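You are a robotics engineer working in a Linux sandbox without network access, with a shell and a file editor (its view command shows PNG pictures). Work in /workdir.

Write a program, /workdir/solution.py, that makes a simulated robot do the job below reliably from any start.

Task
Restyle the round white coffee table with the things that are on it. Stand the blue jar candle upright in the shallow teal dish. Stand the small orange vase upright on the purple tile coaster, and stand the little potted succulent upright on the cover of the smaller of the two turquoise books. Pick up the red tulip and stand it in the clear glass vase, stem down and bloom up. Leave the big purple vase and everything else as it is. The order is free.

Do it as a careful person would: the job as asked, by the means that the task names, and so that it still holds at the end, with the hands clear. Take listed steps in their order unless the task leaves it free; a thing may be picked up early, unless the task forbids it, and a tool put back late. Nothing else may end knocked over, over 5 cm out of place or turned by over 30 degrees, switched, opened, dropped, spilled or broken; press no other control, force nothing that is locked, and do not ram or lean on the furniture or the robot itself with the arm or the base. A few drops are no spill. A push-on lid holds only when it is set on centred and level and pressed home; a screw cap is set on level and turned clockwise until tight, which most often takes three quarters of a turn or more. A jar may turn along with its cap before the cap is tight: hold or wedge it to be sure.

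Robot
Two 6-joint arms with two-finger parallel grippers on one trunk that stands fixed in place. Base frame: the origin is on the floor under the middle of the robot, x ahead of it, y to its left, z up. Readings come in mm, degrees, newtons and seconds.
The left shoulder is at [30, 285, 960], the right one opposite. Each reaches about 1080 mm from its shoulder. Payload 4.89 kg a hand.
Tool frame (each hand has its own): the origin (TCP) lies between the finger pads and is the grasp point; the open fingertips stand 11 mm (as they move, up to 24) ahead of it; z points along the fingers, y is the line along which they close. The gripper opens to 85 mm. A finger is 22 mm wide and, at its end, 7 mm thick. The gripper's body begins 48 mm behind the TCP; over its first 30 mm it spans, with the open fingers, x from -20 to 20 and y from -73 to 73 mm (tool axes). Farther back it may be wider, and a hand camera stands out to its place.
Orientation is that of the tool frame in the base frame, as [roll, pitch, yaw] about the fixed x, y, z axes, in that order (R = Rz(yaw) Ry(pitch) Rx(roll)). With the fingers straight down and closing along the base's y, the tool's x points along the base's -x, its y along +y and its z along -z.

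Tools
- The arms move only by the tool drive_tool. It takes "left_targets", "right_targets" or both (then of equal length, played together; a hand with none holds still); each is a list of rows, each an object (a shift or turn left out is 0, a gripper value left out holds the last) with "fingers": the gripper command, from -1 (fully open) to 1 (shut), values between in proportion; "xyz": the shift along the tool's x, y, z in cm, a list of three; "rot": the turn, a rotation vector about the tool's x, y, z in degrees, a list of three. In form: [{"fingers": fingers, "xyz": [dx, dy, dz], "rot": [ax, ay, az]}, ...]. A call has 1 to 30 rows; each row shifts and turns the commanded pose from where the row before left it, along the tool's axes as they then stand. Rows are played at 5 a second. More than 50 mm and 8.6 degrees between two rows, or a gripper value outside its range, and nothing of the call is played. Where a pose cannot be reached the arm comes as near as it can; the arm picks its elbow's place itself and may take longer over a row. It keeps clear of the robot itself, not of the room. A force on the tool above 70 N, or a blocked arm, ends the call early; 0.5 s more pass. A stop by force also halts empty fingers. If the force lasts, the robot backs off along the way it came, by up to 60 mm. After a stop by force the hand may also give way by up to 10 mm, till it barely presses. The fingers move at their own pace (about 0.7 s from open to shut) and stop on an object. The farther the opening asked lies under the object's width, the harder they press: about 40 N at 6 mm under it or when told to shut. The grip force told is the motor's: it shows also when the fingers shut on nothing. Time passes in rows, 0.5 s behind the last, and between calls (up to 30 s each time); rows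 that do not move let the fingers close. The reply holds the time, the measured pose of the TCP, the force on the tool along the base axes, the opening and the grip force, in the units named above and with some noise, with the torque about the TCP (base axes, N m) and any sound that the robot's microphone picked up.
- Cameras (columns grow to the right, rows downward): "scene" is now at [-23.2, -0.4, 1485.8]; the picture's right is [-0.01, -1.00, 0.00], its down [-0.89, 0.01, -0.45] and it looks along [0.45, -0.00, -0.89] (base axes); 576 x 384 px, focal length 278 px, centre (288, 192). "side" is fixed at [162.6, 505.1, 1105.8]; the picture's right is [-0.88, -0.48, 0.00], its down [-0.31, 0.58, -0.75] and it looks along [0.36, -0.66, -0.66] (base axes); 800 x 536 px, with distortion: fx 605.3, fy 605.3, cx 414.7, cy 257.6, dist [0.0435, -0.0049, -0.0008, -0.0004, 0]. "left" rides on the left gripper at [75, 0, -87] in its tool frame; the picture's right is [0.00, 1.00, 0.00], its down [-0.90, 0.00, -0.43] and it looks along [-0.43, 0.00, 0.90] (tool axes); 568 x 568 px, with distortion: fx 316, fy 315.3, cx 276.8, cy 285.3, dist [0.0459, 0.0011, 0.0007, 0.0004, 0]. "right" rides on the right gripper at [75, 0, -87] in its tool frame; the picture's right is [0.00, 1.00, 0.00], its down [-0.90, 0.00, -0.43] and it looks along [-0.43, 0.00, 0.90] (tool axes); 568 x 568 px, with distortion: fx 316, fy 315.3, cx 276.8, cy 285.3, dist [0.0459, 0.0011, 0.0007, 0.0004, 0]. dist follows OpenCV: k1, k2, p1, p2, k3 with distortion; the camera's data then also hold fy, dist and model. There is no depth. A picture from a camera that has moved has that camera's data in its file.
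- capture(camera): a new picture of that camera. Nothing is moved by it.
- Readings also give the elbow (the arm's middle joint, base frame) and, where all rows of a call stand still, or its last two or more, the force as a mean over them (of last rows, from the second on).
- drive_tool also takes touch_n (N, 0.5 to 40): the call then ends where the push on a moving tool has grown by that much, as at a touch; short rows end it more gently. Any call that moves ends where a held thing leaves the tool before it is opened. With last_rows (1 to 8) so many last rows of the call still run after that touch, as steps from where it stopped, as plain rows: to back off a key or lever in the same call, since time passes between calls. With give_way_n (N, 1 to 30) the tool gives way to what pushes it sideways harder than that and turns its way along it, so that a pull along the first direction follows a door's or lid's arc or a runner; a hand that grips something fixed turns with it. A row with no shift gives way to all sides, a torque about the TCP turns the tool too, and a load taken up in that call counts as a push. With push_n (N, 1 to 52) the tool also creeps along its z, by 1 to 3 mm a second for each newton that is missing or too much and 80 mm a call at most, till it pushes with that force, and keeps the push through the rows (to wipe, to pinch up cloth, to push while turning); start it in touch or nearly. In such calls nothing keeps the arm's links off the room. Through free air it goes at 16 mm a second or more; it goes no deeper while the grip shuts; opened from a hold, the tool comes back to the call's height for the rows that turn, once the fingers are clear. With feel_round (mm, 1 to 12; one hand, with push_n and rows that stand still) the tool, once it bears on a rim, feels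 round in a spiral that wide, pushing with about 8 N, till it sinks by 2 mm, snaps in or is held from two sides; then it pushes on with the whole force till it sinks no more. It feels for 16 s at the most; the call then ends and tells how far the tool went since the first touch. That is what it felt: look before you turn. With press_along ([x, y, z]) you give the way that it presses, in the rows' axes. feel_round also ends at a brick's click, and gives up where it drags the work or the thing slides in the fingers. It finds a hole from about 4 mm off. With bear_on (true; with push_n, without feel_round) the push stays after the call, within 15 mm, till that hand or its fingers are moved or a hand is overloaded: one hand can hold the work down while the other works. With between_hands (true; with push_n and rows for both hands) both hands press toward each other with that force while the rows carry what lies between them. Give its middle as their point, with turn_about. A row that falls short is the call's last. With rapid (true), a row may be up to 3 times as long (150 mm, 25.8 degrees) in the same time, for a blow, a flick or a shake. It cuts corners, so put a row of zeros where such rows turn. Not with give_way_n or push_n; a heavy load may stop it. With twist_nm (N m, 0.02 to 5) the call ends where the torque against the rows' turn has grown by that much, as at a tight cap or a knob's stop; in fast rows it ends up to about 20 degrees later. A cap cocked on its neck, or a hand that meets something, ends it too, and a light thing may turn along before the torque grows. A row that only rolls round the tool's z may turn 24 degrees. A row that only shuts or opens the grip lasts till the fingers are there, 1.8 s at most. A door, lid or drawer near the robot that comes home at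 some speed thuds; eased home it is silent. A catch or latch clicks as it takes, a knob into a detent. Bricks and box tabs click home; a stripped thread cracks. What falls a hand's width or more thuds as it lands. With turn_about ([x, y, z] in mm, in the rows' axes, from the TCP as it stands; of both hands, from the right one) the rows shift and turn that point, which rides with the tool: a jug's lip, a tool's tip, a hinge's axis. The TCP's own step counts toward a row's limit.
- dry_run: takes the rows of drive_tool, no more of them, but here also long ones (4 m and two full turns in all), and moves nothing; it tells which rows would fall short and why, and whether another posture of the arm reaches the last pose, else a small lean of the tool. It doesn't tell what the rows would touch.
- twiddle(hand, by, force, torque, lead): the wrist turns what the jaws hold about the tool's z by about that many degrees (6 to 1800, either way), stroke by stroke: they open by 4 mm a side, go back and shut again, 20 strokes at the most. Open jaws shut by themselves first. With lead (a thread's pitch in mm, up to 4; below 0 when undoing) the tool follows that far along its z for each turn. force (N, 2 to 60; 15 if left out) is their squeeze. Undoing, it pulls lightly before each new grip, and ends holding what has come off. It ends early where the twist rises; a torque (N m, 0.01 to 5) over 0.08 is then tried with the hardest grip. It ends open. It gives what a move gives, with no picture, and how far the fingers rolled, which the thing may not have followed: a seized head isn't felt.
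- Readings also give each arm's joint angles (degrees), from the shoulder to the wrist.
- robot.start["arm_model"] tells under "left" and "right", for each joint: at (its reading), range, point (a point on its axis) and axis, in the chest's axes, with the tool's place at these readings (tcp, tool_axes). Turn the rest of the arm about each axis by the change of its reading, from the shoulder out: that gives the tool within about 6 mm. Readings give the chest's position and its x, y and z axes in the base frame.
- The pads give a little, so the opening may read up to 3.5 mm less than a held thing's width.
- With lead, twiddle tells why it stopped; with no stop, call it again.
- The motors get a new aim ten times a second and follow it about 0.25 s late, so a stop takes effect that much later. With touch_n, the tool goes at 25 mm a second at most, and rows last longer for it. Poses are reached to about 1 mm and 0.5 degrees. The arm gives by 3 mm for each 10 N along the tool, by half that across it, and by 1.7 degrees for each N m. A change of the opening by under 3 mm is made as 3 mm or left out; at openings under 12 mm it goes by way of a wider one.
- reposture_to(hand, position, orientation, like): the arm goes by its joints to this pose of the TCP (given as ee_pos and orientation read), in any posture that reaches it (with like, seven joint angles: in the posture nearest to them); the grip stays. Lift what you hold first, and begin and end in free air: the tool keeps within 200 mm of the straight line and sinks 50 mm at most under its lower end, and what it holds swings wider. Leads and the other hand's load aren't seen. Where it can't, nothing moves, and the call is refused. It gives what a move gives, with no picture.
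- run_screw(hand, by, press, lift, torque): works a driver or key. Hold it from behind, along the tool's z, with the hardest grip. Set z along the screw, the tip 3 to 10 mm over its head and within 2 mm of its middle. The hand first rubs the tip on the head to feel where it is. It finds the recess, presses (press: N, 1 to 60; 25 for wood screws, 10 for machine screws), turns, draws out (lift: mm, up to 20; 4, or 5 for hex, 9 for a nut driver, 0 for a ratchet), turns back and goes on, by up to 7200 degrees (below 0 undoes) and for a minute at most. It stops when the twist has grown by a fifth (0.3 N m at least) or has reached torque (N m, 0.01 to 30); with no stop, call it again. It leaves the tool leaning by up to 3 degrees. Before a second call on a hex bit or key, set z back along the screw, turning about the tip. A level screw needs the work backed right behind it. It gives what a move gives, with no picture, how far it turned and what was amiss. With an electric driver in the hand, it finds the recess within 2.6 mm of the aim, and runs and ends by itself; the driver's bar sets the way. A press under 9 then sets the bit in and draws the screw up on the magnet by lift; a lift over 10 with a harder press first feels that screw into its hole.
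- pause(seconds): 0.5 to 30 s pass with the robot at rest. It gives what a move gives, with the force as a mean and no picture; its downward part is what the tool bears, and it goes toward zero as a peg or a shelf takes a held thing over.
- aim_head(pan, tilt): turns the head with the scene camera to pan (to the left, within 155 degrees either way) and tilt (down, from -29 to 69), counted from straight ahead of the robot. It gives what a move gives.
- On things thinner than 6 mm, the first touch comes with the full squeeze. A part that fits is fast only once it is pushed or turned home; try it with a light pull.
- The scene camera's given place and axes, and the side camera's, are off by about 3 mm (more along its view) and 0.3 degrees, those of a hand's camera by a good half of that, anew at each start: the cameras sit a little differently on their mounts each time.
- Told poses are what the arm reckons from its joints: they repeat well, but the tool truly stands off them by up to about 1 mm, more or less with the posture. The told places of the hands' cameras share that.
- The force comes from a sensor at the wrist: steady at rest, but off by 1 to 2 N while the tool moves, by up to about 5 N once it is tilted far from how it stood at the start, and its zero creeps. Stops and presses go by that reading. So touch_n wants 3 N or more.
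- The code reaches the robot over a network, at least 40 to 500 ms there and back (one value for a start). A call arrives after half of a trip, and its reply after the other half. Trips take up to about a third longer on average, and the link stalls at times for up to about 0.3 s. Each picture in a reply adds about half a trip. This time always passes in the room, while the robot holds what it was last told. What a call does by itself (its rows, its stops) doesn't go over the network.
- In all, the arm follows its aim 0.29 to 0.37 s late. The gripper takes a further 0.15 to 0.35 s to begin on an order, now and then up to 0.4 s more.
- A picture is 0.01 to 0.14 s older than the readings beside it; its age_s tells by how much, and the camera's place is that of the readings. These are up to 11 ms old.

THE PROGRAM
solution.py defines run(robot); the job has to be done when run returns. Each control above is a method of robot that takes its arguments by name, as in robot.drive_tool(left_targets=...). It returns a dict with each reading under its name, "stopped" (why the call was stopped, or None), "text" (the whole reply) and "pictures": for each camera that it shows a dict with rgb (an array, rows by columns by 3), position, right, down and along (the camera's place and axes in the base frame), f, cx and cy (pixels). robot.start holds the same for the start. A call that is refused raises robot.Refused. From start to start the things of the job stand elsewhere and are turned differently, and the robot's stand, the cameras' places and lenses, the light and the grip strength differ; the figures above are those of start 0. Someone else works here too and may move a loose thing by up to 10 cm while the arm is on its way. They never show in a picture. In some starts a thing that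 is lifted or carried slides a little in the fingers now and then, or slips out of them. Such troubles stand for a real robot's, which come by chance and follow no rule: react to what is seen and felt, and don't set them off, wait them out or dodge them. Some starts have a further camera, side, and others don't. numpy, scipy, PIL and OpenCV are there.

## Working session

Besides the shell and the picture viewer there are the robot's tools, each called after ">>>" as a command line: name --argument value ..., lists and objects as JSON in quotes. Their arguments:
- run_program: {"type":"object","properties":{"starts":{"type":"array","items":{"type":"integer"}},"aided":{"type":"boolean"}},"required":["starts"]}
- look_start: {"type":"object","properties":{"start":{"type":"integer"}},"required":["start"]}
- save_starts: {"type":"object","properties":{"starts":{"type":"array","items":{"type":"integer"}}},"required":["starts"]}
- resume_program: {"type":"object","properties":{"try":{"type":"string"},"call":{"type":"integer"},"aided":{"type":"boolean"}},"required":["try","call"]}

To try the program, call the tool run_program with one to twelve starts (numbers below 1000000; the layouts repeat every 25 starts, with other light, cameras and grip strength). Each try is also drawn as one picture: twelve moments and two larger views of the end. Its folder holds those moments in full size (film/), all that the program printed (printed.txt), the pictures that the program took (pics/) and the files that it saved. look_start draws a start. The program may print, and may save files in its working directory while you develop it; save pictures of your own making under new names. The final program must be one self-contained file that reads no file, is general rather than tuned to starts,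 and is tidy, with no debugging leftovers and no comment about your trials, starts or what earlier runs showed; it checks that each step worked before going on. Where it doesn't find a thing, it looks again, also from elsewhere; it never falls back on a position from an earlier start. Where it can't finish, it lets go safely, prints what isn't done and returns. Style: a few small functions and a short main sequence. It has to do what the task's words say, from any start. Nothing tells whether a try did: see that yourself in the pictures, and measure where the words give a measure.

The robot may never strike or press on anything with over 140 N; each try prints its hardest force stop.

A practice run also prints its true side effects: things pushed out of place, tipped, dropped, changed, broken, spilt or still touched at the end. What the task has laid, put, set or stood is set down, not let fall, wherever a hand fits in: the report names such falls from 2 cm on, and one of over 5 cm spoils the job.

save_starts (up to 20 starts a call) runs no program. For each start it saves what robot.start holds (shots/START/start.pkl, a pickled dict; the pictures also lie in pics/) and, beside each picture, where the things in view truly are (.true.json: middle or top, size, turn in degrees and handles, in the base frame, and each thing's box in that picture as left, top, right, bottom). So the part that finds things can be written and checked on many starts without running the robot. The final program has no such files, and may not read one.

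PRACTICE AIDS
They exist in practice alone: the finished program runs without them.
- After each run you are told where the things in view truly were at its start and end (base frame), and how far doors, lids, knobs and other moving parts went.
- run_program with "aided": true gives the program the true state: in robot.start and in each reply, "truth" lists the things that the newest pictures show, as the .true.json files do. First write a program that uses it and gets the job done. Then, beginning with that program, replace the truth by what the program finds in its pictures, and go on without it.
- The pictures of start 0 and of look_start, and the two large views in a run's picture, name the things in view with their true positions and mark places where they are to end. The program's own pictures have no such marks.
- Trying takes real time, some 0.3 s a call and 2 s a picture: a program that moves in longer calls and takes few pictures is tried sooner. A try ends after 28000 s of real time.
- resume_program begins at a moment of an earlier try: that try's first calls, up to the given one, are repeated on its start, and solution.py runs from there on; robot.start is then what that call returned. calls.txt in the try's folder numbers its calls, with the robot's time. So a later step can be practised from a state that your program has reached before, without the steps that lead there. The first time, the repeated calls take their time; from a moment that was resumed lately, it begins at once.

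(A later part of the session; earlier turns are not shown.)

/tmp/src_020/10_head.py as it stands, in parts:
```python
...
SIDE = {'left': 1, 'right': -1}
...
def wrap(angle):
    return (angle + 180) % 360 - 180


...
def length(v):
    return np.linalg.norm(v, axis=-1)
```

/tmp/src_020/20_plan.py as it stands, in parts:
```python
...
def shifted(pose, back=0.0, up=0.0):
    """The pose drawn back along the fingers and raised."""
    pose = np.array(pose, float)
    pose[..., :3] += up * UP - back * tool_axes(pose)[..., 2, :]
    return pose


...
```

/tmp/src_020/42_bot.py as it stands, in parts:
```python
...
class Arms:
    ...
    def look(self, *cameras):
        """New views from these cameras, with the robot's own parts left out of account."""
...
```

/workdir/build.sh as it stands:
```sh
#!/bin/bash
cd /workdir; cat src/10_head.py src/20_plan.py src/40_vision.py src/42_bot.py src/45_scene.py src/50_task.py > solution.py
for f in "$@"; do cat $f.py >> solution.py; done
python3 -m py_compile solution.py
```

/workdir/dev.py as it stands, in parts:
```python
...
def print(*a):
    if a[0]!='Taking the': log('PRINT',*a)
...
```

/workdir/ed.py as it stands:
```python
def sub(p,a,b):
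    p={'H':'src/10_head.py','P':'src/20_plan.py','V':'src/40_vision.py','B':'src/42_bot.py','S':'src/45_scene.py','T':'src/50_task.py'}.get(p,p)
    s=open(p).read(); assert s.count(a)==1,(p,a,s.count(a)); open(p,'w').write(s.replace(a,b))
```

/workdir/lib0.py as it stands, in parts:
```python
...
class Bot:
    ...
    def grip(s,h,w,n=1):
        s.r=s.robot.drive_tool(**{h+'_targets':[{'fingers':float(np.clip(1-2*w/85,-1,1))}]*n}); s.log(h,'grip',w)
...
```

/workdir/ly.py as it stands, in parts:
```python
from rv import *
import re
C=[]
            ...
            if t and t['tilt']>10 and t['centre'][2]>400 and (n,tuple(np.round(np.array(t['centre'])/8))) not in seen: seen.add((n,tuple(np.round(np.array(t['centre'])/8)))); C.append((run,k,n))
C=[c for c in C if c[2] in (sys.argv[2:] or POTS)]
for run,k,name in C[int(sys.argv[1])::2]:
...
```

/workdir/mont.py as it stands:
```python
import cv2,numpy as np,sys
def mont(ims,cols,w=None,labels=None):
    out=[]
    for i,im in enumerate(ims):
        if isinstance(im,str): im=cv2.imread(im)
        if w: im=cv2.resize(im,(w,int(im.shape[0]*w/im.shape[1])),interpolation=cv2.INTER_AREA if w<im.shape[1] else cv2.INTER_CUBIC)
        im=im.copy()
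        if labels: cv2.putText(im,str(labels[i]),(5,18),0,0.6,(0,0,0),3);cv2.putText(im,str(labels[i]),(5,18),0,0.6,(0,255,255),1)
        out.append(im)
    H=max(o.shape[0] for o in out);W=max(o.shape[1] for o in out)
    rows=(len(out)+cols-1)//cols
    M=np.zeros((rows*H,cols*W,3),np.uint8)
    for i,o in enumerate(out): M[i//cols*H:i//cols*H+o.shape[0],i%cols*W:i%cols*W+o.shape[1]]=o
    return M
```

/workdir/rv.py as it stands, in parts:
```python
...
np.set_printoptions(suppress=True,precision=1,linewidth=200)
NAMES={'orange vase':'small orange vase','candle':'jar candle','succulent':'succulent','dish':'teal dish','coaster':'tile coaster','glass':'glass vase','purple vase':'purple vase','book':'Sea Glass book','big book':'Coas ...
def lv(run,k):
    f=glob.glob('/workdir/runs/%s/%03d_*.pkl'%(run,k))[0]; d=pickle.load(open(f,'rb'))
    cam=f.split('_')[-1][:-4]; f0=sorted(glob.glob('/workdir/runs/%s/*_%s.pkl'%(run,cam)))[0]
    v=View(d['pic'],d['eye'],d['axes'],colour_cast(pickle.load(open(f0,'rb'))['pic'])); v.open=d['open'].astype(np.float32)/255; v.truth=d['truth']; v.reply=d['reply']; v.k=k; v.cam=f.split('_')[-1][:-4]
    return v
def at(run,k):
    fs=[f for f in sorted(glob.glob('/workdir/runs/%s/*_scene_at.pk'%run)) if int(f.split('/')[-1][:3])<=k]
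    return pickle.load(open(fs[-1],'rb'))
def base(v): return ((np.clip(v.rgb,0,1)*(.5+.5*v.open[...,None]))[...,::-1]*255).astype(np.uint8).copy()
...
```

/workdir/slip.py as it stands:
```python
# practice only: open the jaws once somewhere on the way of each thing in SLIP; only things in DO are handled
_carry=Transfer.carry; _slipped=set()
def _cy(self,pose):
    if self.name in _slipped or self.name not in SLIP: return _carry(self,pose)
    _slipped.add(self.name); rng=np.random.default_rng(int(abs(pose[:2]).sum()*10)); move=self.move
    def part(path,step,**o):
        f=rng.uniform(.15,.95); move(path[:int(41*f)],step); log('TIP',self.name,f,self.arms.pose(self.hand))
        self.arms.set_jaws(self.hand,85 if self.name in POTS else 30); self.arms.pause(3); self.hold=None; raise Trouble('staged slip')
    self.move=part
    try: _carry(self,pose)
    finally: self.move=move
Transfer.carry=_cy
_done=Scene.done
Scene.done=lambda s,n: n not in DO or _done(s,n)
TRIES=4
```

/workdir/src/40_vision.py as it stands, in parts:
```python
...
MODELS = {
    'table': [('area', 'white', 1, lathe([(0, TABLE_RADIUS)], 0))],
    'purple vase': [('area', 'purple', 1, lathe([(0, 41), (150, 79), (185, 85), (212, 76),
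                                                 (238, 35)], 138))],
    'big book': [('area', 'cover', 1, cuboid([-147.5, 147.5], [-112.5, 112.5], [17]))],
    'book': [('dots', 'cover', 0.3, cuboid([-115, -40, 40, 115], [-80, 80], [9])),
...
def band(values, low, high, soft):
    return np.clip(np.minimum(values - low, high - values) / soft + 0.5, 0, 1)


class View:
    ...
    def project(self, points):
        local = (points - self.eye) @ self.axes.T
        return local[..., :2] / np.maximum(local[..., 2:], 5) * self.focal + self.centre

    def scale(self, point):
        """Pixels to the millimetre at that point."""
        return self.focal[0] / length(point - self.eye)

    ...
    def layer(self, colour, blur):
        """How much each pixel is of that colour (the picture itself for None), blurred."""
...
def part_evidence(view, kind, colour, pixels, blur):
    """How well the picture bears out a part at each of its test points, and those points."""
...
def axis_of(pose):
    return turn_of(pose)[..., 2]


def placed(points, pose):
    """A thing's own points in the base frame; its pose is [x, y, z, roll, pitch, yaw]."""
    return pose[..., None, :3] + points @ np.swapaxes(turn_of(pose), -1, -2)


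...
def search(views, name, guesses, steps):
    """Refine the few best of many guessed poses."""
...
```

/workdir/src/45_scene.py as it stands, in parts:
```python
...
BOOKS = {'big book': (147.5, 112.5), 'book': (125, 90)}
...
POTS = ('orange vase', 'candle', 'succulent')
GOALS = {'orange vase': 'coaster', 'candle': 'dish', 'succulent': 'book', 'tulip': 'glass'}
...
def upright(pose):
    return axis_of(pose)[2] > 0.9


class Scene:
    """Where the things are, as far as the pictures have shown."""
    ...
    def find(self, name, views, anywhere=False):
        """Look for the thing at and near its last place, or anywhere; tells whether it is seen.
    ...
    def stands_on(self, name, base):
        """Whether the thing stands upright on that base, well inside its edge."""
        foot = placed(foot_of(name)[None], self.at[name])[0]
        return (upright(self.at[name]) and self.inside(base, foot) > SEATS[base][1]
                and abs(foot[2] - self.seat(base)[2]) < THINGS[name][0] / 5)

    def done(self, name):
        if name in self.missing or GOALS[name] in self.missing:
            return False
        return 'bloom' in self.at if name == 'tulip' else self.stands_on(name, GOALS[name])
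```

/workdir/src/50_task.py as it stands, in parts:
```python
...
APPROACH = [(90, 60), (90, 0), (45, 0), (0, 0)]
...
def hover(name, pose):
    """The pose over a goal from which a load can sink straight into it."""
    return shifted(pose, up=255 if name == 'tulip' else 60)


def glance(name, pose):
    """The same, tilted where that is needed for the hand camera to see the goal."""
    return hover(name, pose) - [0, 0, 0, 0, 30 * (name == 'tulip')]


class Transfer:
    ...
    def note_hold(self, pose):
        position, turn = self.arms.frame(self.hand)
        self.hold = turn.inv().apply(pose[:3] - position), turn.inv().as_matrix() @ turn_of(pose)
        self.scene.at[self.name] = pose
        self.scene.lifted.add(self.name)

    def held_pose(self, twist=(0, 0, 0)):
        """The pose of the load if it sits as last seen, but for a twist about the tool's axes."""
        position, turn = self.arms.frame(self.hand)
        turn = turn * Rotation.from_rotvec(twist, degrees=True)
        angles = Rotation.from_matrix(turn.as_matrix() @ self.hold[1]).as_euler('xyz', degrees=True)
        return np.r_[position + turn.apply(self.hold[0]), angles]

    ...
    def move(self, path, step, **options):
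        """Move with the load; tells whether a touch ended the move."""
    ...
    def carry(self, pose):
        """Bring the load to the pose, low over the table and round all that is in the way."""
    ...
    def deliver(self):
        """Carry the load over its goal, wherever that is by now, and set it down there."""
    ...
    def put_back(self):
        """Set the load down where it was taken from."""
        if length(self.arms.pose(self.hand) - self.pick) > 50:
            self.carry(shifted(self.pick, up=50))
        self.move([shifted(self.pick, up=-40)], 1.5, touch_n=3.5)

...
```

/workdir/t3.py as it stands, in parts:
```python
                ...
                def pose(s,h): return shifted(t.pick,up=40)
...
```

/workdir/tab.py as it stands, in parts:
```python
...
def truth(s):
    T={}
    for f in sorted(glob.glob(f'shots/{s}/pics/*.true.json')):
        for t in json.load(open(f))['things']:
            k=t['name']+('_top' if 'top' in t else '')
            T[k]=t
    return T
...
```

```bash
cd /workdir && cat > v3.py <<'E'
from rv import *
src=open('ly.py').read(); exec(src[src.index('import re'):src.index('C=[c for')])
C=[c for c in C if c[2]=='orange vase']; ims=[]
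for run,k,name in C[:20]:
    sc=Scene(); sc.at=at(run,k); V=[lv(run,k-j) for j in (2,1,0)]; T=V[-1].truth[NAMES[name]]; best=[]
    sc.at.pop(name)
    G=np.array([np.r_[T['centre'],-T['tilt'],0,y] for y in range(0,360,10)],float)
    p,s=search(V,name,G,np.diag([2,2,2,0,0,4.])); o=[]
    for v in V:
        kind,c,w,pts=MODELS[name][2]; sc_=v.scale(p[:3]); px=v.project(placed(pts,p[None])); e,_=part_evidence(v,kind,c,px,.8)
        f=axis_of(p)@(v.eye-p[:3])/length(v.eye-p[:3]); q=v.project(placed(np.array([[0,0,48.]]),p)[0]).round().astype(int)
        h=cv2.cvtColor(v.layer(None,.8),cv2.COLOR_RGB2HSV)[q[1],q[0]]
        if f>.1: o.append('%s f%.2f e%.2f h%.0f s%.2f v%.2f'%(v.cam[0],f,e.mean(),wrap(h[0]),h[1],h[2]))
        im=cv2.resize(base(v),None,fx=4,fy=4,interpolation=cv2.INTER_CUBIC); 
        for u in px[0][::3]: cv2.circle(im,tuple(((u+.5)*4).astype(int)),1,(0,255,0),-1)
        r=int(65*4*sc_); ims.append(cv2.resize(cv2.getRectSubPix(im,(2*r,2*r),tuple(map(float,(v.project(p[:3])+.5)*4))),(140,140)))
    print(run[1:3],run[-2:],k,T['tilt'],'y%.0f s%.2f'%(p[5],s),' | '.join(o))
ims+=[ims[0]*0]*(-len(ims)%9)
cv2.imwrite('v/ly2.png',np.vstack([np.hstack(ims[i:i+9]) for i in range(0,len(ims),9)]))
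E
python3 v3.py
```

```text
16 52 10 63 y39 s0.62 s f0.73 e0.40 h11 s0.83 v0.32 | l f0.97 e0.89 h7 s0.92 v0.13 | r f0.18 e0.00 h13 s0.17 v0.92
16 53 10 65 y30 s0.60 s f0.64 e0.18 h17 s0.75 v0.47 | l f0.96 e0.90 h5 s0.90 v0.10
16 53 19 65 y31 s0.61 s f0.64 e0.16 h17 s0.70 v0.48 | l f0.96 e0.83 h5 s0.88 v0.13
16 61 10 65 y310 s0.64 l f0.55 e0.43 h12 s0.59 v0.26
17 52 15 63 y304 s0.62 l f0.10 e0.00 h26 s0.42 v0.90
17 53 10 87 y34 s0.63 s f0.20 e0.00 h20 s0.71 v0.78 | l f0.64 e0.62 h9 s0.72 v0.21
17 53 27 87 y36 s0.64 s f0.21 e0.00 h20 s0.65 v0.72 | l f0.64 e0.46 h6 s0.65 v0.23
17 53 45 87 y39 s0.62 s f0.24 e0.00 h20 s0.70 v0.72 | l f0.64 e0.51 h4 s0.57 v0.20
17 53 58 87 y30 s0.64 s f0.17 e0.00 h19 s0.62 v0.78 | l f0.64 e0.50 h3 s0.58 v0.24
17 57 10 16 y325 s0.68 s f0.68 e0.15 h-9 s0.16 v0.44 | l f0.77 e0.85 h6 s0.70 v0.20 | r f0.31 e0.00 h17 s0.48 v0.76
17 61 10 87 y170 s0.64 s f0.35 e0.13 h19 s0.65 v0.47 | r f0.86 e0.75 h3 s0.49 v0.14
17 67 10 65 y253 s0.61 r f0.20 e0.00 h19 s0.64 v0.65
19 53 13 111 y316 s0.61 
19 53 33 119 y144 s0.64 r f0.41 e0.06 h18 s0.63 v0.53
19 53 49 180 y170 s0.65 
19 53 123 111 y200 s0.63 r f0.49 e0.17 h15 s0.63 v0.36
19 54 18 49 y214 s0.56 s f0.39 e0.00 h18 s0.62 v0.55 | r f0.69 e0.16 h4 s0.35 v0.27
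19 57 13 63 y209 s0.59 s f0.24 e0.00 h16 s0.54 v0.64 | r f0.71 e0.19 h-0 s0.35 v0.26
19 65 18 87 y156 s0.64 s f0.40 e0.00 h21 s0.60 v0.49 | r f0.84 e0.69 h4 s0.56 v0.11
19 67 13 87 y194 s0.63 r f0.64 e0.23 h10 s0.44 v0.30
```

View /workdir/v/ly2.png

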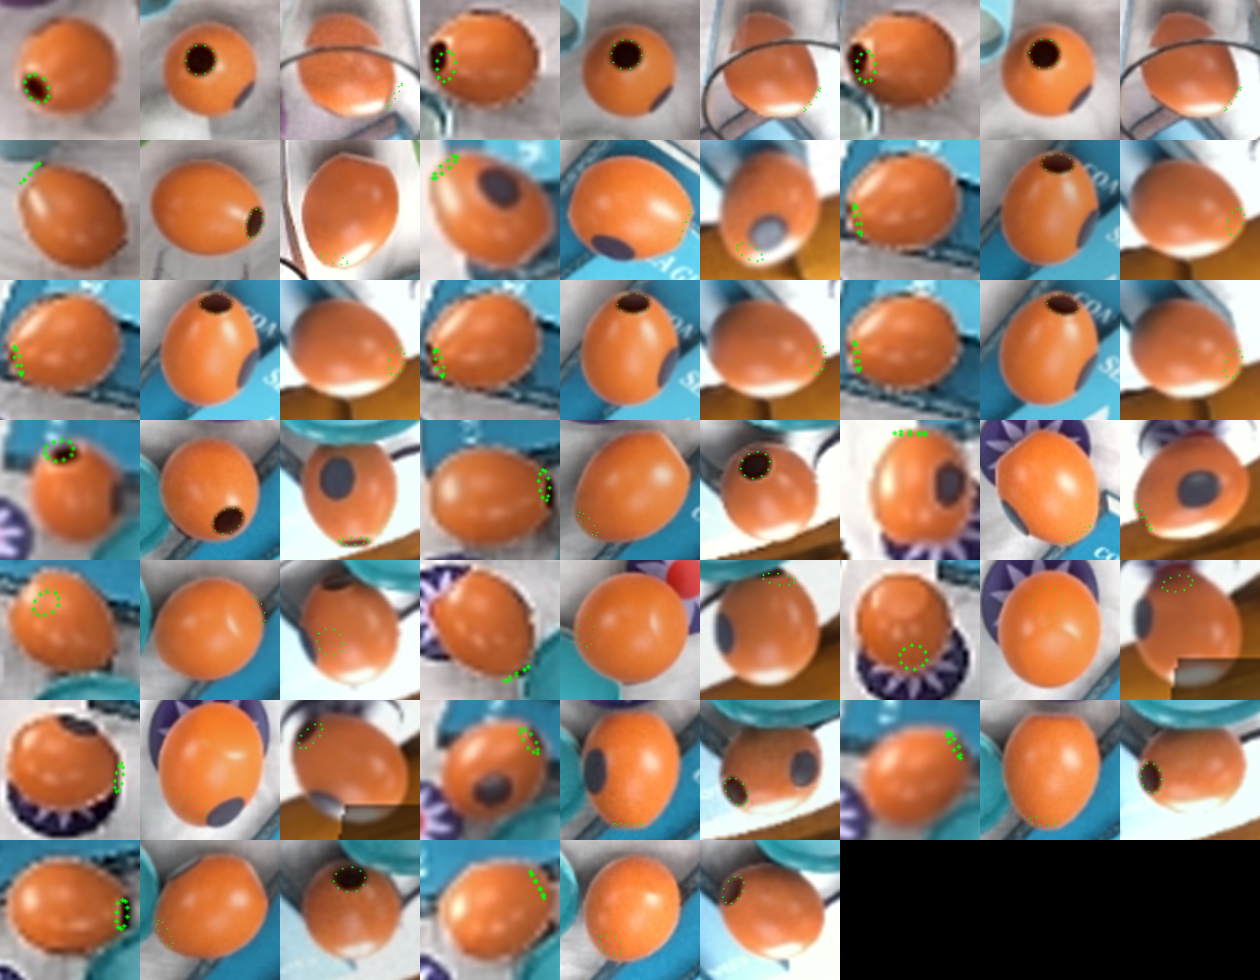

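```bash
cd /workdir && python3 - <<'E'
from ed import sub
sub('V',"""evidence = 0.3 + band(facing, 0.35, 2, 0.4)[:, None] * (evidence - 0.3)""","""evidence = evidence * (facing > 0.1)[:, None] + 0.2 * band(facing, -2, 0.5, 0.3)[:, None]""")
sub('V',"""'brown': ((0, 30), (0.6, 2), (-1, 0.4)),""","""'brown': ((-20, 24), (0.3, 2), (-1, 0.43)),""")
E
python3 ly.py 0 'orange vase' > /tmp/a & python3 ly.py 1 'orange vase' > /tmp/b; wait; cat /tmp/a /tmp/b | sort -k4,4 -s
```

```text
16 52 10 oran tilt 63 fit 64 e [-2.  2. -1.] s0.62 yaw 39 was 2 2s  
16 53 19 oran tilt 65 fit 65 e [0. 2. 2.] s0.61 yaw 31 was 20 2s  
17 52 15 oran tilt 63 fit 59 e [-1.  2. -1.] s0.61 yaw 305 was 301 2s  
17 53 27 oran tilt 87 fit 89 e [-1.  2.  3.] s0.65 yaw 36 was 0 2s  
17 53 58 oran tilt 87 fit 90 e [-1. -0.  3.] s0.66 yaw 28 was 0 2s  
17 61 10 oran tilt 87 fit 87 e [ 0. -1.  2.] s0.64 yaw 170 was 153 2s  
19 53 13 oran tilt 111 fit 91 e [0. 6. 5.] s0.61 yaw 332 was 133 2s  <<<
19 53 49 oran tilt 180 fit 177 e [-1.  2.  9.] s0.63 yaw 288 was 45 2s  <<<
19 54 18 oran tilt 49 fit 52 e [0. 3. 2.] s0.59 yaw 215 was 207 2s  
19 65 18 oran tilt 87 fit 89 e [-1.  2.  3.] s0.65 yaw 158 was 162 2s  
16 53 10 oran tilt 65 fit 65 e [-0.  2.  1.] s0.59 yaw 30 was 0 2s  
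16 61 10 oran tilt 65 fit 68 e [ 0. -3.  1.] s0.65 yaw 308 was 298 2s  
17 53 10 oran tilt 87 fit 107 e [ 1. -2.  0.] s0.58 yaw 37 was 0 2s  <<<
17 53 45 oran tilt 87 fit 90 e [-1.  0.  2.] s0.64 yaw 40 was 0 2s  
17 57 10 oran tilt 16 fit 0 e [-1. -1. -4.] s0.60 yaw 0 was 0 2s  <<<
17 67 10 oran tilt 65 fit 65 e [-1.  4.  1.] s0.60 yaw 253 was 252 2s  
19 53 33 oran tilt 119 fit 60 e [1. 6. 8.] s0.61 yaw 329 was 330 2s  <<<
19 53 123 oran tilt 111 fit 114 e [-1.  2.  3.] s0.64 yaw 201 was 20 2s  
19 57 13 oran tilt 63 fit 65 e [0. 0. 2.] s0.60 yaw 209 was 206 2s  
19 67 13 oran tilt 87 fit 89 e [ 2.  2. -0.] s0.65 yaw 197 was 193 2s  
```

```bash
cd /workdir && python3 - <<'E'
from ed import sub
sub('S',"""        perch = 4 * (lying and name in POTS)
        return search(views, name, guesses, np.diag([step / 2, step / 2, perch, 1.5 * perch, 0, 4 * (len(turns) > 1)]))
""","""        return search(views, name, guesses, step / 2 * freedom(name, lying))
""")
sub('S',"""np.diag([2, 2, 0, 0, 0, name in BOOKS or not upright(last)]))""","""2 * freedom(name, not upright(last)))""")
sub('S',"""class Scene:""",'''def freedom(name, lying):
    """The ways in which a thing's pose can differ; a tipped pot may lean on something."""
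    tipped = lying and name in POTS
    return np.diag([1, 1, 0.7 * tipped, 1.2 * tipped, 0, 0.75 * (lying or name in BOOKS)])


class Scene:''')
sub('S',"""        self.at, self.missing, self.lifted = {}, [], set()
""","""        self.at, self.missing, self.lifted, self.set_down = {}, [], set(), set()
""")
sub('S',"""    def done(self, name):
        if name in self.missing or GOALS[name] in self.missing:
            return False
        return 'bloom' in self.at if name == 'tulip' else self.stands_on(name, GOALS[name])
""",'''    def done(self, name):
        """Whether the thing is seen in its place; a pot that only fell there has yet to be seated."""
        if name in self.missing or GOALS[name] in self.missing:
            return False
        return 'bloom' in self.at if name == 'tulip' else name in self.seated and self.stands_on(name, GOALS[name])
''')
sub('S',"self.lifted, self.set_down =","self.lifted, self.seated =")
sub('T',"""            if touched and self.scene.stands_on(name, self.goal):
                self.hold = None
""","""            if touched and self.scene.stands_on(name, self.goal):
                self.scene.seated.add(name)
                self.hold = None
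""")
sub('T',"""        self.gripped = True
""","""        self.gripped = True
        scene.seated.discard(name)
""")
sub('T',"""    def put_back(self):
        \"\"\"Set the load down where it was taken from.\"\"\"
        if length(self.arms.pose(self.hand) - self.pick) > 50:
            self.carry(shifted(self.pick, up=50))
        self.move([shifted(self.pick, up=-40)], 1.5, touch_n=3.5)
""","""    def set_down(self, pose):
        \"\"\"Set the load down by touch, with the tool at about that pose.\"\"\"
        if length(self.arms.pose(self.hand) - pose) > 50:
            self.carry(shifted(pose, up=50))
        self.move([shifted(pose, up=-40)], 1.5, touch_n=3.5)
        self.note_hold(self.held_pose())
        self.hold = None
""")
sub('T',"self.put_back()","self.set_down(self.pick)")
sub('T',"""        self.deliver()
""","""        if self.goal == 'table':
            self.set_down(self.place)
        else:
            self.deliver()
""")
sub('T',"""            if not scene.find(name, arms.look(hand)):
""","""            if not scene.find(name, arms.look(*cameras)):
""")
sub('T',"""        arms, scene, hand, name = self.arms, self.scene, self.hand, self.name
        for index""","""        arms, scene, hand, name = self.arms, self.scene, self.hand, self.name
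        cameras = ['scene', *SIDE] if name in POTS and not upright(scene.at[name]) else [hand]
        for index""")
sub('T',"""                stations = [hover(name, places), glance(name, places)]
                # Where it is laid down there has to be room for the grip that will stand it up, too.
                for pitch in (places[0, 4], -np.sign(lean) * 40)[:1 + lying]:
                    stations += [shifted(places * [1, 1, 1, 1, 0] + [0, 0, 0, 0, pitch], *at) for at in APPROACH]
""","""                # Where it is laid down there also has to be room for the grip that will stand it up.
                visits = [places] + [places + [0, 0, 0, 0, np.copysign(45, lean) - grip[1]]] * lying
                stations = [shifted(poses, *station) for poses in visits for station in APPROACH]
                stations += [hover(name, places), glance(name, places)]
""")
E
./build.sh; python3 t9.py 0 > /tmp/a & python3 t9.py 1 > /tmp/b; wait; cat /tmp/a /tmp/b; python3 t3.py 0 > /tmp/a & python3 t3.py 1 > /tmp/b; wait; cat /tmp/a /tmp/b | cut -c1-190; cat rg.py
```

```text
orange vase {'G': 51, 'LG': 1}
candle {'LG': 20, 'G': 30, 'FAIL': 2}
succulent {'FAIL': 24, 'G': 17, 'LG': 8, 'U': 1, 'UG': 2}
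[('cand:big b/finger', 1), ('cand:dish/finger', 1), ('succ:book/body', 1), ('succ:glass/arm', 3), ('succ:glass/body', 3), ('succ:glass/cam', 8), ('succ:joint', 1), ('succ:place', 1), ('succ:purpl/arm', 2), ('succ:purpl/body', 5)]
orange vase {'G': 46, 'LG': 2}
candle {'G': 31, 'LG': 14, 'L': 1, 'FAIL': 2}
succulent {'FAIL': 26, 'UG': 4, 'G': 9, 'LG': 9}
[('cand:glass/finger', 1), ('cand:tulip/finger', 1), ('succ:glass/arm', 4), ('succ:glass/body', 2), ('succ:glass/cam', 8), ('succ:purpl/arm', 1), ('succ:purpl/body', 5), ('succ:purpl/cam', 5), ('succ:purpl/finger', 1)]
0 l p45 y-30>-60 c31/33 z553 2s | l p30 y-60>-60 c42/17 z543 1s | r p45 y90>-10 c32/26 z718 2s | r p75 y-98>-100 c4/30 z945 2s
2 l p45 y-10>20 c30/33 z553 1s | l p30 y-130>-130 c34/17 z544 1s | r p45 y120>10 c34/18 z720 o32 2s | r p55 y-98>-100 c16/55 z945 2s
4 l p45 y-10>20 c30/33 z552 1s | l p30 y-50>-50 c42/17 z542 1s | r p45 y90>10 c32/14 z719 o32 2s | r p55 y-98>-100 c16/55 z945 3s
6 l p45 y-10>10 c30/33 z553 3s | l p15 y-20>-20 c35/16 z542 1s | r p45 y90>-10 c32/36 z714 o15 2s | l p65 y-98>-100 c16/33 z945 1s
8 l p45 y-30>-60 c31/31 z553 1s | r p30 y-100>-110 c30/17 z544 1s | r p45 y90>-0 c32/24 z719 o15 2s | r p65 y82>80 c16/36 z945 2s
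10 l p45 y-10>20 c30/33 z553 2s | l p30 y-40>-40 c42/17 z542 1s | r p45 y120>-10 c33/33 z722 o15 2s | r p55 y-98>-100 c16/55 z945 2s
12 l p45 y-30>-70 c31/33 z553 1s | l p30 y-60>-60 c35/17 z543 1s | r p45 y70>-10 c36/30 z710 o15 2s | r p55 y-98>-100 c16/55 z945 3s
14 l p45 y-30>-60 c31/30 z552 1s | l p30 y-60>-60 c35/17 z544 1s | r p35 y70>0 c43/12 z725 o30 2s | r p55 y-98>-100 c16/54 z945 3s
16 l p45 y-30>-60 c31/33 z552 1s | l p30 y-60>-60 c42/17 z542 1s | RELAY | r p-45 y-70>110 c41/29 z642 o112 1s | l p35 y-40>-40 c31/43 z571 1s | r p55 y-98>-100 c16/55 z945 3s
18 l p45 y-30>-70 c31/30 z551 1s | l p30 y-130>-130 c34/17 z544 1s | r p45 y80>10 c35/25 z714 o30 2s | r p55 y-98>-100 c16/55 z945 3s
20 l p45 y-10>10 c30/33 z552 1s | r p30 y-60>-60 c30/17 z544 1s | r p45 y70>-20 c39/39 z709 2s | r p55 y-98>-100 c16/55 z945 3s
22 l p45 y-10>-0 c30/33 z552 1s | r p15 y-40>-40 c34/16 z541 1s | l p35 y-50>-50 c31/43 z571 1s | r p55 y-98>-100 c16/55 z945 3s
24 l p35 y-100>-100 c33/33 z553 1s | l p30 y-40>-40 c27/17 z541 1s | r p35 y70>-0 c43/4 z726 o30 2s | r p55 y-98>-100 c16/51 z945 3s
1 l p45 y-30>-60 c31/33 z551 1s | r p30 y-60>-60 c35/17 z543 1s | r p45 y90>10 c32/18 z718 o32 2s | r p55 y-98>-100 c16/55 z945 3s
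3 l p45 y-10>20 c30/33 z553 3s | l p30 y-70>-70 c32/17 z545 1s | r p45 y80>0 c36/28 z717 o30 1s | r p55 y-98>-100 c16/53 z945 3s
5 l p35 y-100>-100 c33/33 z552 1s | l p30 y-60>-60 c38/17 z543 1s | r p45 y90>10 c32/22 z719 o30 2s | r p55 y-98>-100 c16/55 z945 3s
7 l p45 y-10>20 c30/33 z553 1s | l p30 y-130>-130 c35/17 z545 1s | r p45 y60>-0 c36/13 z724 o30 1s | r p55 y-98>-100 c16/55 z945 3s
9 l p45 y-10>20 c30/33 z553 1s | l p30 y-50>-50 c42/17 z542 1s | r p45 y120>20 c21/5 z727 o32 2s | r p55 y-98>-100 c16/49 z945 1s
11 l p35 y-100>-100 c33/33 z552 1s | l p30 y-60>-60 c34/17 z543 1s | r p45 y100>10 c35/8 z716 o32 2s | r p55 y-98>-100 c16/55 z945 3s
13 l p35 y-120>-120 c33/33 z552 1s | l p30 y-130>-130 c35/17 z544 1s | r p45 y80>-0 c36/30 z710 o30 1s | r p55 y-97>-100 c16/55 z945 3s
15 l p45 y-10>20 c30/33 z551 3s | l p30 y-70>-70 c35/17 z544 1s | r p45 y110>0 c35/24 z720 o15 2s | r p55 y-98>-100 c16/54 z945 2s
17 l p45 y-10>20 c30/33 z553 1s | r p30 y-110>-130 c30/17 z539 1s | r p45 y90>-10 c32/26 z714 2s | r p55 y-98>-100 c16/55 z945 3s
19 l p35 y-120>-120 c33/33 z553 1s | l p30 y-40>-40 c37/17 z541 1s | r p45 y90>-10 c32/30 z718 o15 2s | r p55 y-98>-100 c16/55 z945 3s
21 l p35 y-100>-100 c33/33 z553 1s | l p30 y-130>-130 c39/17 z543 1s | r p45 y90>10 c32/25 z719 o30 2s | r p55 y-98>-100 c16/55 z945 3s
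23 l p45 y-10>20 c30/29 z551 2s | r p15 y-20>-20 c35/16 z542 1s | r p45 y90>-10 c32/31 z719 o15 1s | r p55 y-98>-100 c16/55 z945 3s
# replay finds of logged runs with prior = truth + noise (mode 0) or moved (mode 1)
from rv import *
mode=int(sys.argv[1]); runs=[r.split('/')[-1] for a in sys.argv[2:] for r in sorted(glob.glob('runs/'+a))]
rng=np.random.default_rng(1); R={}
for run in runs:
    held=None
    for l in open('runs/%s/log.txt'%run):
        if l.startswith('SURVEY'): held=None
        m=re.match(r'    (fit|hold) (.*?) \[([\d, ]+)\].*?\[(.*?)\]',l)
        if not m: continue
        name=m[2]; ks=eval('[%s]'%m[3]); p=np.array(m[4].split(),float)
        if m[1]=='hold': held=(name,p,ks,'BIG' in l and name=='tulip' and length(np.array(re.search(r'err \[(.*?)\]',l)[1].split(),float))>20); continue
        if len(ks)>1 and (held is None or held[2]!=ks or held[3]): continue
        if name not in NAMES: continue
        V=[lv(run,k) for k in ks]; T=V[-1].truth; sc=Scene(); sc.at=at(run,ks[0])
        for n in POTS+('book','big book'):
            if NAMES[n] in T and (n in POTS or ks[0]<4): sc.at[n][:3]=T[NAMES[n]]['centre']
        sc.at['book'][:3]=T[NAMES['book']]['centre']; sc.at['book'][5]=86
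        if NAMES['big book'] in T: sc.at['big book'][:3]=T[NAMES['big book']]['centre']; sc.at['big book'][5]=92
        if len(ks)>1: sc.at[held[0]]=held[1]
        true=np.array(T[NAMES[name]]['centre'],float); sc.at[name][:3]=true
        if name=='tulip': sc.at[name][3:]=[-87,0,T['red tulip']['yaw']-98]; true=placed(np.array([[-11.,0,0]]),sc.at[name])[0]; sc.at[name][:3]=true
        a=rng.uniform(0,360); sc.at[name][:3]+=heading(np.array(a))*(rng.uniform(50,95) if mode else 4)
        ok=sc.find(name,V); e=length(sc.at[name][:2]-true[:2]); s=match([v.behind(sc.in_front(name,v)) for v in V],name,sc.at[name][None],.7)[0]
        low=bool(len(ks)>1 and V[0].reply[('left' if V[0].reply['left_grasp_force']>5 else 'right')+'_ee_pos'][2]<true[2]+(250 if name=='glass' else 80))
        R.setdefault(name+' low'*low,[]).append((ok,e,s))
        if not ok or e>10: print(run,ks,name,'low'*low,ok,'e%.0f s%.2f'%(e,s),end=' | ')
print()
for n,a in R.items():
    a=np.array(a); g=a[a[:,0]>0]; print(n,len(a),'found',len(g),'err',np.percentile(g[:,1],[50,90,100]),'score',(100*np.percentile(g[:,2],[0,10,50])).round())
```

```bash
cd /workdir && sed -i '/^TRIES=4/d' slip.py && ./build.sh dev slip && echo "SLIP=DO=['orange vase','candle','succulent']" >> solution.py
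```

```text
(no output)
```

>>> run_program --starts '[53,54,64,67,77,78,82,88,92,94]' --aided true

```text
start 53: the program ran to its end; ended at 346 s after 201 calls; force stops 0; side effects: none; picture: runs/021_start53/film.png
truly, at the start (base frame, mm): jar candle middle [522.0, 1.0, 444.0], turned -114.0 degrees; teal dish middle [515.0, 146.0, 418.0], turned -90.0 degrees; small orange vase middle [800.0, 136.0, 502.0], turned -90.0 degrees; tile coaster middle [556.0, 309.0, 408.0], turned -15.0 degrees; succulent middle [680.0, -229.0, 454.0], turned -90.0 degrees; Sea Glass book middle [805.0, 156.0, 445.0], turned -94.0 degrees; red tulip middle [406.0, 31.0, 421.0], turned -90.0 degrees; glass vase top [549.0, -168.0, 414.0], turned 89.0 degrees; flowering branch middle [803.0, -63.0, 676.0], turned -90.0 degrees; glass vase middle [549.0, -168.0, 512.0], turned 89.0 degrees; purple vase middle [800.0, -85.0, 540.0], turned -90.0 degrees; Coastal Houses book middle [770.0, 176.0, 419.0], turned -88.0 degrees
truly, at the end (base frame, mm): jar candle middle [513.0, 146.0, 450.0], turned -114.0 degrees; teal dish middle [513.0, 144.0, 418.0], turned -89.0 degrees; small orange vase middle [552.0, 305.0, 462.0], turned -93.0 degrees; tile coaster middle [556.0, 309.0, 408.0], turned -15.0 degrees; succulent middle [776.0, 157.0, 506.0], turned -100.0 degrees; Sea Glass book middle [805.0, 156.0, 445.0], turned -94.0 degrees; red tulip middle [406.0, 31.0, 421.0], turned -90.0 degrees

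start 54: the program ran to its end; ended at 361 s after 191 calls; force stops 0; side effects: succulent tipped; succulent was dropped, not set down; succulent was let fall 27 cm into its place; picture: runs/021_start54/film.png
truly, at the start (base frame, mm): jar candle middle [642.0, -93.0, 444.0], turned 83.0 degrees; teal dish middle [633.0, 122.0, 418.0], turned -174.0 degrees; small orange vase middle [883.0, 95.0, 502.0], turned -90.0 degrees; tile coaster middle [638.0, 275.0, 408.0], turned 99.0 degrees; succulent middle [763.0, -270.0, 454.0], turned -90.0 degrees; Sea Glass book middle [888.0, 115.0, 445.0], turned -94.0 degrees; red tulip middle [489.0, -10.0, 421.0], turned -90.0 degrees; glass vase middle [633.0, -230.0, 512.0], turned -90.0 degrees; Coastal Houses book middle [853.0, 135.0, 419.0], turned -88.0 degrees; flowering branch middle [886.0, -104.0, 676.0], turned -90.0 degrees; purple vase middle [883.0, -126.0, 540.0], turned -90.0 degrees
truly, at the end (base frame, mm): jar candle middle [632.0, 122.0, 450.0], turned 89.0 degrees; teal dish middle [632.0, 121.0, 418.0], turned -174.0 degrees; small orange vase middle [642.0, 270.0, 462.0], turned -47.0 degrees; tile coaster middle [638.0, 275.0, 408.0], turned 99.0 degrees; succulent middle [738.0, -223.0, 446.0], turned -112.0 degrees; Sea Glass book middle [888.0, 115.0, 445.0], turned -94.0 degrees; red tulip middle [489.0, -10.0, 421.0], turned -90.0 degrees; glass vase top [625.0, -227.0, 414.0], turned -86.0 degrees

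start 64: the program ran to its end; ended at 371 s after 179 calls; force stops 0; side effects: none; picture: runs/021_start64/film.png
truly, at the start (base frame, mm): jar candle middle [606.0, -26.0, 444.0], turned -143.0 degrees; teal dish middle [565.0, 122.0, 418.0], turned -90.0 degrees; small orange vase middle [850.0, 112.0, 502.0], turned -90.0 degrees; tile coaster middle [600.0, 267.0, 408.0], turned -90.0 degrees; succulent middle [730.0, -253.0, 454.0], turned -90.0 degrees; Sea Glass book middle [855.0, 132.0, 445.0], turned -94.0 degrees; red tulip middle [456.0, 7.0, 421.0], turned -90.0 degrees; glass vase middle [606.0, -168.0, 512.0], turned -162.0 degrees; purple vase middle [850.0, -109.0, 540.0], turned -90.0 degrees; flowering branch middle [853.0, -87.0, 676.0], turned -90.0 degrees; Coastal Houses book middle [820.0, 152.0, 419.0], turned -88.0 degrees
truly, at the end (base frame, mm): jar candle middle [565.0, 124.0, 450.0], turned -144.0 degrees; teal dish middle [565.0, 122.0, 418.0], turned -90.0 degrees; small orange vase middle [606.0, 267.0, 462.0], turned -81.0 degrees; tile coaster middle [600.0, 267.0, 408.0], turned -90.0 degrees; succulent middle [828.0, 132.0, 506.0], turned 110.0 degrees; Sea Glass book middle [855.0, 132.0, 445.0], turned -94.0 degrees; red tulip middle [456.0, 7.0, 421.0], turned -90.0 degrees

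start 67: the program ran to its end; ended at 395 s after 225 calls; force stops 0; side effects: none; picture: runs/021_start67/film.png
truly, at the start (base frame, mm): jar candle middle [608.0, -177.0, 444.0], turned 175.0 degrees; teal dish middle [565.0, 27.0, 418.0], turned -90.0 degrees; small orange vase middle [850.0, 17.0, 502.0], turned -90.0 degrees; tile coaster middle [615.0, 199.0, 408.0], turned -52.0 degrees; succulent middle [730.0, -348.0, 454.0], turned -90.0 degrees; Sea Glass book middle [855.0, 37.0, 445.0], turned -94.0 degrees; red tulip middle [456.0, -88.0, 421.0], turned -90.0 degrees; glass vase middle [600.0, -308.0, 512.0], turned -90.0 degrees; purple vase middle [850.0, -204.0, 540.0], turned -90.0 degrees; flowering branch middle [853.0, -182.0, 676.0], turned -90.0 degrees; Coastal Houses book middle [820.0, 57.0, 419.0], turned -88.0 degrees
truly, at the end (base frame, mm): jar candle middle [564.0, 28.0, 450.0], turned 170.0 degrees; teal dish middle [565.0, 27.0, 418.0], turned -90.0 degrees; small orange vase middle [620.0, 198.0, 462.0], turned -84.0 degrees; tile coaster middle [615.0, 199.0, 408.0], turned -52.0 degrees; succulent middle [860.0, 37.0, 506.0], turned -32.0 degrees; Sea Glass book middle [855.0, 37.0, 445.0], turned -94.0 degrees; red tulip middle [456.0, -88.0, 421.0], turned -90.0 degrees; glass vase middle [600.0, -308.0, 512.0], turned -90.0 degrees

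start 77: the program ran to its end; ended at 463 s after 273 calls; force stops 0; side effects: none; picture: runs/021_start77/film.png
truly, at the start (base frame, mm): jar candle middle [571.0, 4.0, 444.0], turned 56.0 degrees; teal dish middle [565.0, 141.0, 418.0], turned -90.0 degrees; small orange vase middle [850.0, 131.0, 502.0], turned -90.0 degrees; tile coaster middle [616.0, 315.0, 408.0], turned -106.0 degrees; succulent middle [730.0, -234.0, 454.0], turned -90.0 degrees; Sea Glass book middle [855.0, 151.0, 445.0], turned -94.0 degrees; red tulip middle [456.0, 26.0, 421.0], turned -90.0 degrees; glass vase middle [612.0, -204.0, 512.0], turned -2.0 degrees; Coastal Houses book middle [820.0, 171.0, 419.0], turned -88.0 degrees; flowering branch middle [853.0, -68.0, 676.0], turned -90.0 degrees; purple vase middle [850.0, -90.0, 540.0], turned -90.0 degrees
truly, at the end (base frame, mm): jar candle middle [567.0, 142.0, 450.0], turned -4.0 degrees; teal dish middle [565.0, 141.0, 418.0], turned -90.0 degrees; small orange vase middle [620.0, 316.0, 462.0], turned -56.0 degrees; tile coaster middle [616.0, 315.0, 408.0], turned -106.0 degrees; succulent middle [827.0, 154.0, 506.0], turned 130.0 degrees; Sea Glass book middle [855.0, 151.0, 445.0], turned -94.0 degrees; red tulip middle [456.0, 26.0, 421.0], turned -90.0 degrees

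start 78: the program ran to its end; ended at 570 s after 325 calls; force stops 0; side effects: none; picture: runs/021_start78/film.png
truly, at the start (base frame, mm): jar candle middle [522.0, 1.0, 444.0], turned -114.0 degrees; teal dish middle [515.0, 146.0, 418.0], turned -90.0 degrees; small orange vase middle [800.0, 136.0, 502.0], turned -90.0 degrees; tile coaster middle [556.0, 309.0, 408.0], turned -15.0 degrees; succulent middle [680.0, -229.0, 454.0], turned -90.0 degrees; Sea Glass book middle [805.0, 156.0, 445.0], turned -94.0 degrees; red tulip middle [406.0, 31.0, 421.0], turned -90.0 degrees; glass vase top [549.0, -168.0, 414.0], turned 89.0 degrees; glass vase middle [549.0, -168.0, 512.0], turned 89.0 degrees; flowering branch middle [803.0, -63.0, 676.0], turned -90.0 degrees; purple vase middle [800.0, -85.0, 540.0], turned -90.0 degrees; Coastal Houses book middle [770.0, 176.0, 419.0], turned -88.0 degrees
truly, at the end (base frame, mm): jar candle middle [514.0, 146.0, 450.0], turned -77.0 degrees; teal dish middle [515.0, 146.0, 418.0], turned -90.0 degrees; small orange vase middle [555.0, 305.0, 462.0], turned -124.0 degrees; tile coaster middle [556.0, 309.0, 408.0], turned -15.0 degrees; succulent middle [774.0, 157.0, 506.0], turned 161.0 degrees; Sea Glass book middle [805.0, 156.0, 445.0], turned -94.0 degrees; red tulip middle [406.0, 31.0, 421.0], turned -90.0 degrees

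start 82: the program ran to its end; ended at 402 s after 194 calls; force stops 0; side effects: none; picture: runs/021_start82/film.png
truly, at the start (base frame, mm): jar candle middle [582.0, -50.0, 444.0], turned 77.0 degrees; teal dish middle [613.0, 99.0, 418.0], turned 178.0 degrees; small orange vase middle [859.0, 95.0, 502.0], turned -90.0 degrees; tile coaster middle [628.0, 277.0, 408.0], turned 77.0 degrees; succulent middle [739.0, -270.0, 454.0], turned -90.0 degrees; Sea Glass book middle [864.0, 115.0, 445.0], turned -94.0 degrees; red tulip middle [465.0, -10.0, 421.0], turned -90.0 degrees; glass vase middle [616.0, -185.0, 512.0], turned -165.0 degrees; flowering branch middle [862.0, -104.0, 676.0], turned -90.0 degrees; purple vase middle [859.0, -126.0, 540.0], turned -90.0 degrees
truly, at the end (base frame, mm): jar candle middle [613.0, 97.0, 450.0], turned 78.0 degrees; teal dish middle [612.0, 96.0, 418.0], turned 179.0 degrees; small orange vase middle [625.0, 277.0, 462.0], turned -79.0 degrees; tile coaster middle [628.0, 277.0, 408.0], turned 77.0 degrees; succulent middle [834.0, 115.0, 506.0], turned 164.0 degrees; Sea Glass book middle [864.0, 115.0, 445.0], turned -94.0 degrees; red tulip middle [465.0, -10.0, 421.0], turned -90.0 degrees

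start 88: the program ran to its end; ended at 423 s after 188 calls; force stops 0; side effects: none; picture: runs/021_start88/film.png
truly, at the start (base frame, mm): jar candle middle [527.0, -27.0, 444.0], turned 75.0 degrees; teal dish middle [515.0, 143.0, 418.0], turned -90.0 degrees; small orange vase middle [800.0, 133.0, 502.0], turned -90.0 degrees; tile coaster middle [528.0, 305.0, 408.0], turned -70.0 degrees; succulent middle [680.0, -232.0, 454.0], turned -90.0 degrees; Sea Glass book middle [805.0, 153.0, 445.0], turned -94.0 degrees; red tulip middle [390.0, 54.0, 421.0], turned -89.0 degrees; glass vase middle [541.0, -175.0, 512.0], turned 91.0 degrees; Coastal Houses book middle [770.0, 173.0, 419.0], turned -88.0 degrees; purple vase middle [800.0, -88.0, 540.0], turned -90.0 degrees; flowering branch middle [803.0, -66.0, 676.0], turned -90.0 degrees
truly, at the end (base frame, mm): jar candle middle [516.0, 142.0, 450.0], turned 74.0 degrees; teal dish middle [515.0, 143.0, 418.0], turned -90.0 degrees; small orange vase middle [526.0, 304.0, 462.0], turned -95.0 degrees; tile coaster middle [528.0, 305.0, 408.0], turned -70.0 degrees; succulent middle [770.0, 153.0, 506.0], turned -128.0 degrees; Sea Glass book middle [805.0, 153.0, 445.0], turned -94.0 degrees; red tulip middle [390.0, 54.0, 421.0], turned -89.0 degrees

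start 92: the program ran to its end; ended at 408 s after 192 calls; force stops 0; side effects: none; picture: runs/021_start92/film.png
truly, at the start (base frame, mm): jar candle middle [608.0, -177.0, 444.0], turned 175.0 degrees; teal dish middle [565.0, 27.0, 418.0], turned -90.0 degrees; small orange vase middle [850.0, 17.0, 502.0], turned -90.0 degrees; tile coaster middle [615.0, 199.0, 408.0], turned -52.0 degrees; succulent middle [730.0, -348.0, 454.0], turned -90.0 degrees; Sea Glass book middle [855.0, 37.0, 445.0], turned -94.0 degrees; red tulip middle [456.0, -88.0, 421.0], turned -90.0 degrees; glass vase top [600.0, -308.0, 414.0], turned -90.0 degrees; glass vase middle [600.0, -308.0, 512.0], turned -90.0 degrees; purple vase middle [850.0, -204.0, 540.0], turned -90.0 degrees; flowering branch middle [853.0, -182.0, 676.0], turned -90.0 degrees; Coastal Houses book middle [820.0, 57.0, 419.0], turned -88.0 degrees
truly, at the end (base frame, mm): jar candle middle [564.0, 29.0, 450.0], turned -178.0 degrees; teal dish middle [565.0, 27.0, 418.0], turned -90.0 degrees; small orange vase middle [621.0, 198.0, 462.0], turned -71.0 degrees; tile coaster middle [615.0, 199.0, 408.0], turned -52.0 degrees; succulent middle [859.0, 42.0, 506.0], turned -159.0 degrees; Sea Glass book middle [855.0, 37.0, 445.0], turned -94.0 degrees; red tulip middle [456.0, -88.0, 421.0], turned -90.0 degrees; glass vase middle [600.0, -308.0, 512.0], turned -90.0 degrees

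start 94: the program ran to its end; ended at 692 s after 303 calls; force stops 0; side effects: tulip red on the floor; picture: runs/021_start94/film.png
truly, at the start (base frame, mm): jar candle middle [652.0, -108.0, 444.0], turned 14.0 degrees; teal dish middle [515.0, 105.0, 418.0], turned -90.0 degrees; small orange vase middle [800.0, 95.0, 502.0], turned -90.0 degrees; tile coaster middle [545.0, 258.0, 408.0], turned -160.0 degrees; succulent middle [680.0, -270.0, 454.0], turned -90.0 degrees; Sea Glass book middle [805.0, 115.0, 445.0], turned -94.0 degrees; red tulip middle [406.0, -10.0, 421.0], turned -90.0 degrees; glass vase top [550.0, -230.0, 414.0], turned -90.0 degrees; glass vase middle [550.0, -230.0, 512.0], turned -90.0 degrees; flowering branch middle [803.0, -104.0, 676.0], turned -90.0 degrees; purple vase middle [800.0, -126.0, 540.0], turned -90.0 degrees; Coastal Houses book middle [770.0, 135.0, 419.0], turned -88.0 degrees
truly, at the end (base frame, mm): jar candle middle [512.0, 103.0, 450.0], turned -8.0 degrees; teal dish middle [513.0, 104.0, 418.0], turned -91.0 degrees; small orange vase middle [549.0, 258.0, 462.0], turned -63.0 degrees; tile coaster middle [545.0, 258.0, 408.0], turned -160.0 degrees; succulent middle [806.0, 113.0, 506.0], turned 74.0 degrees; Sea Glass book middle [806.0, 115.0, 445.0], turned -94.0 degrees; red tulip middle [302.0, 9.0, 51.0], turned -29.0 degrees
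```

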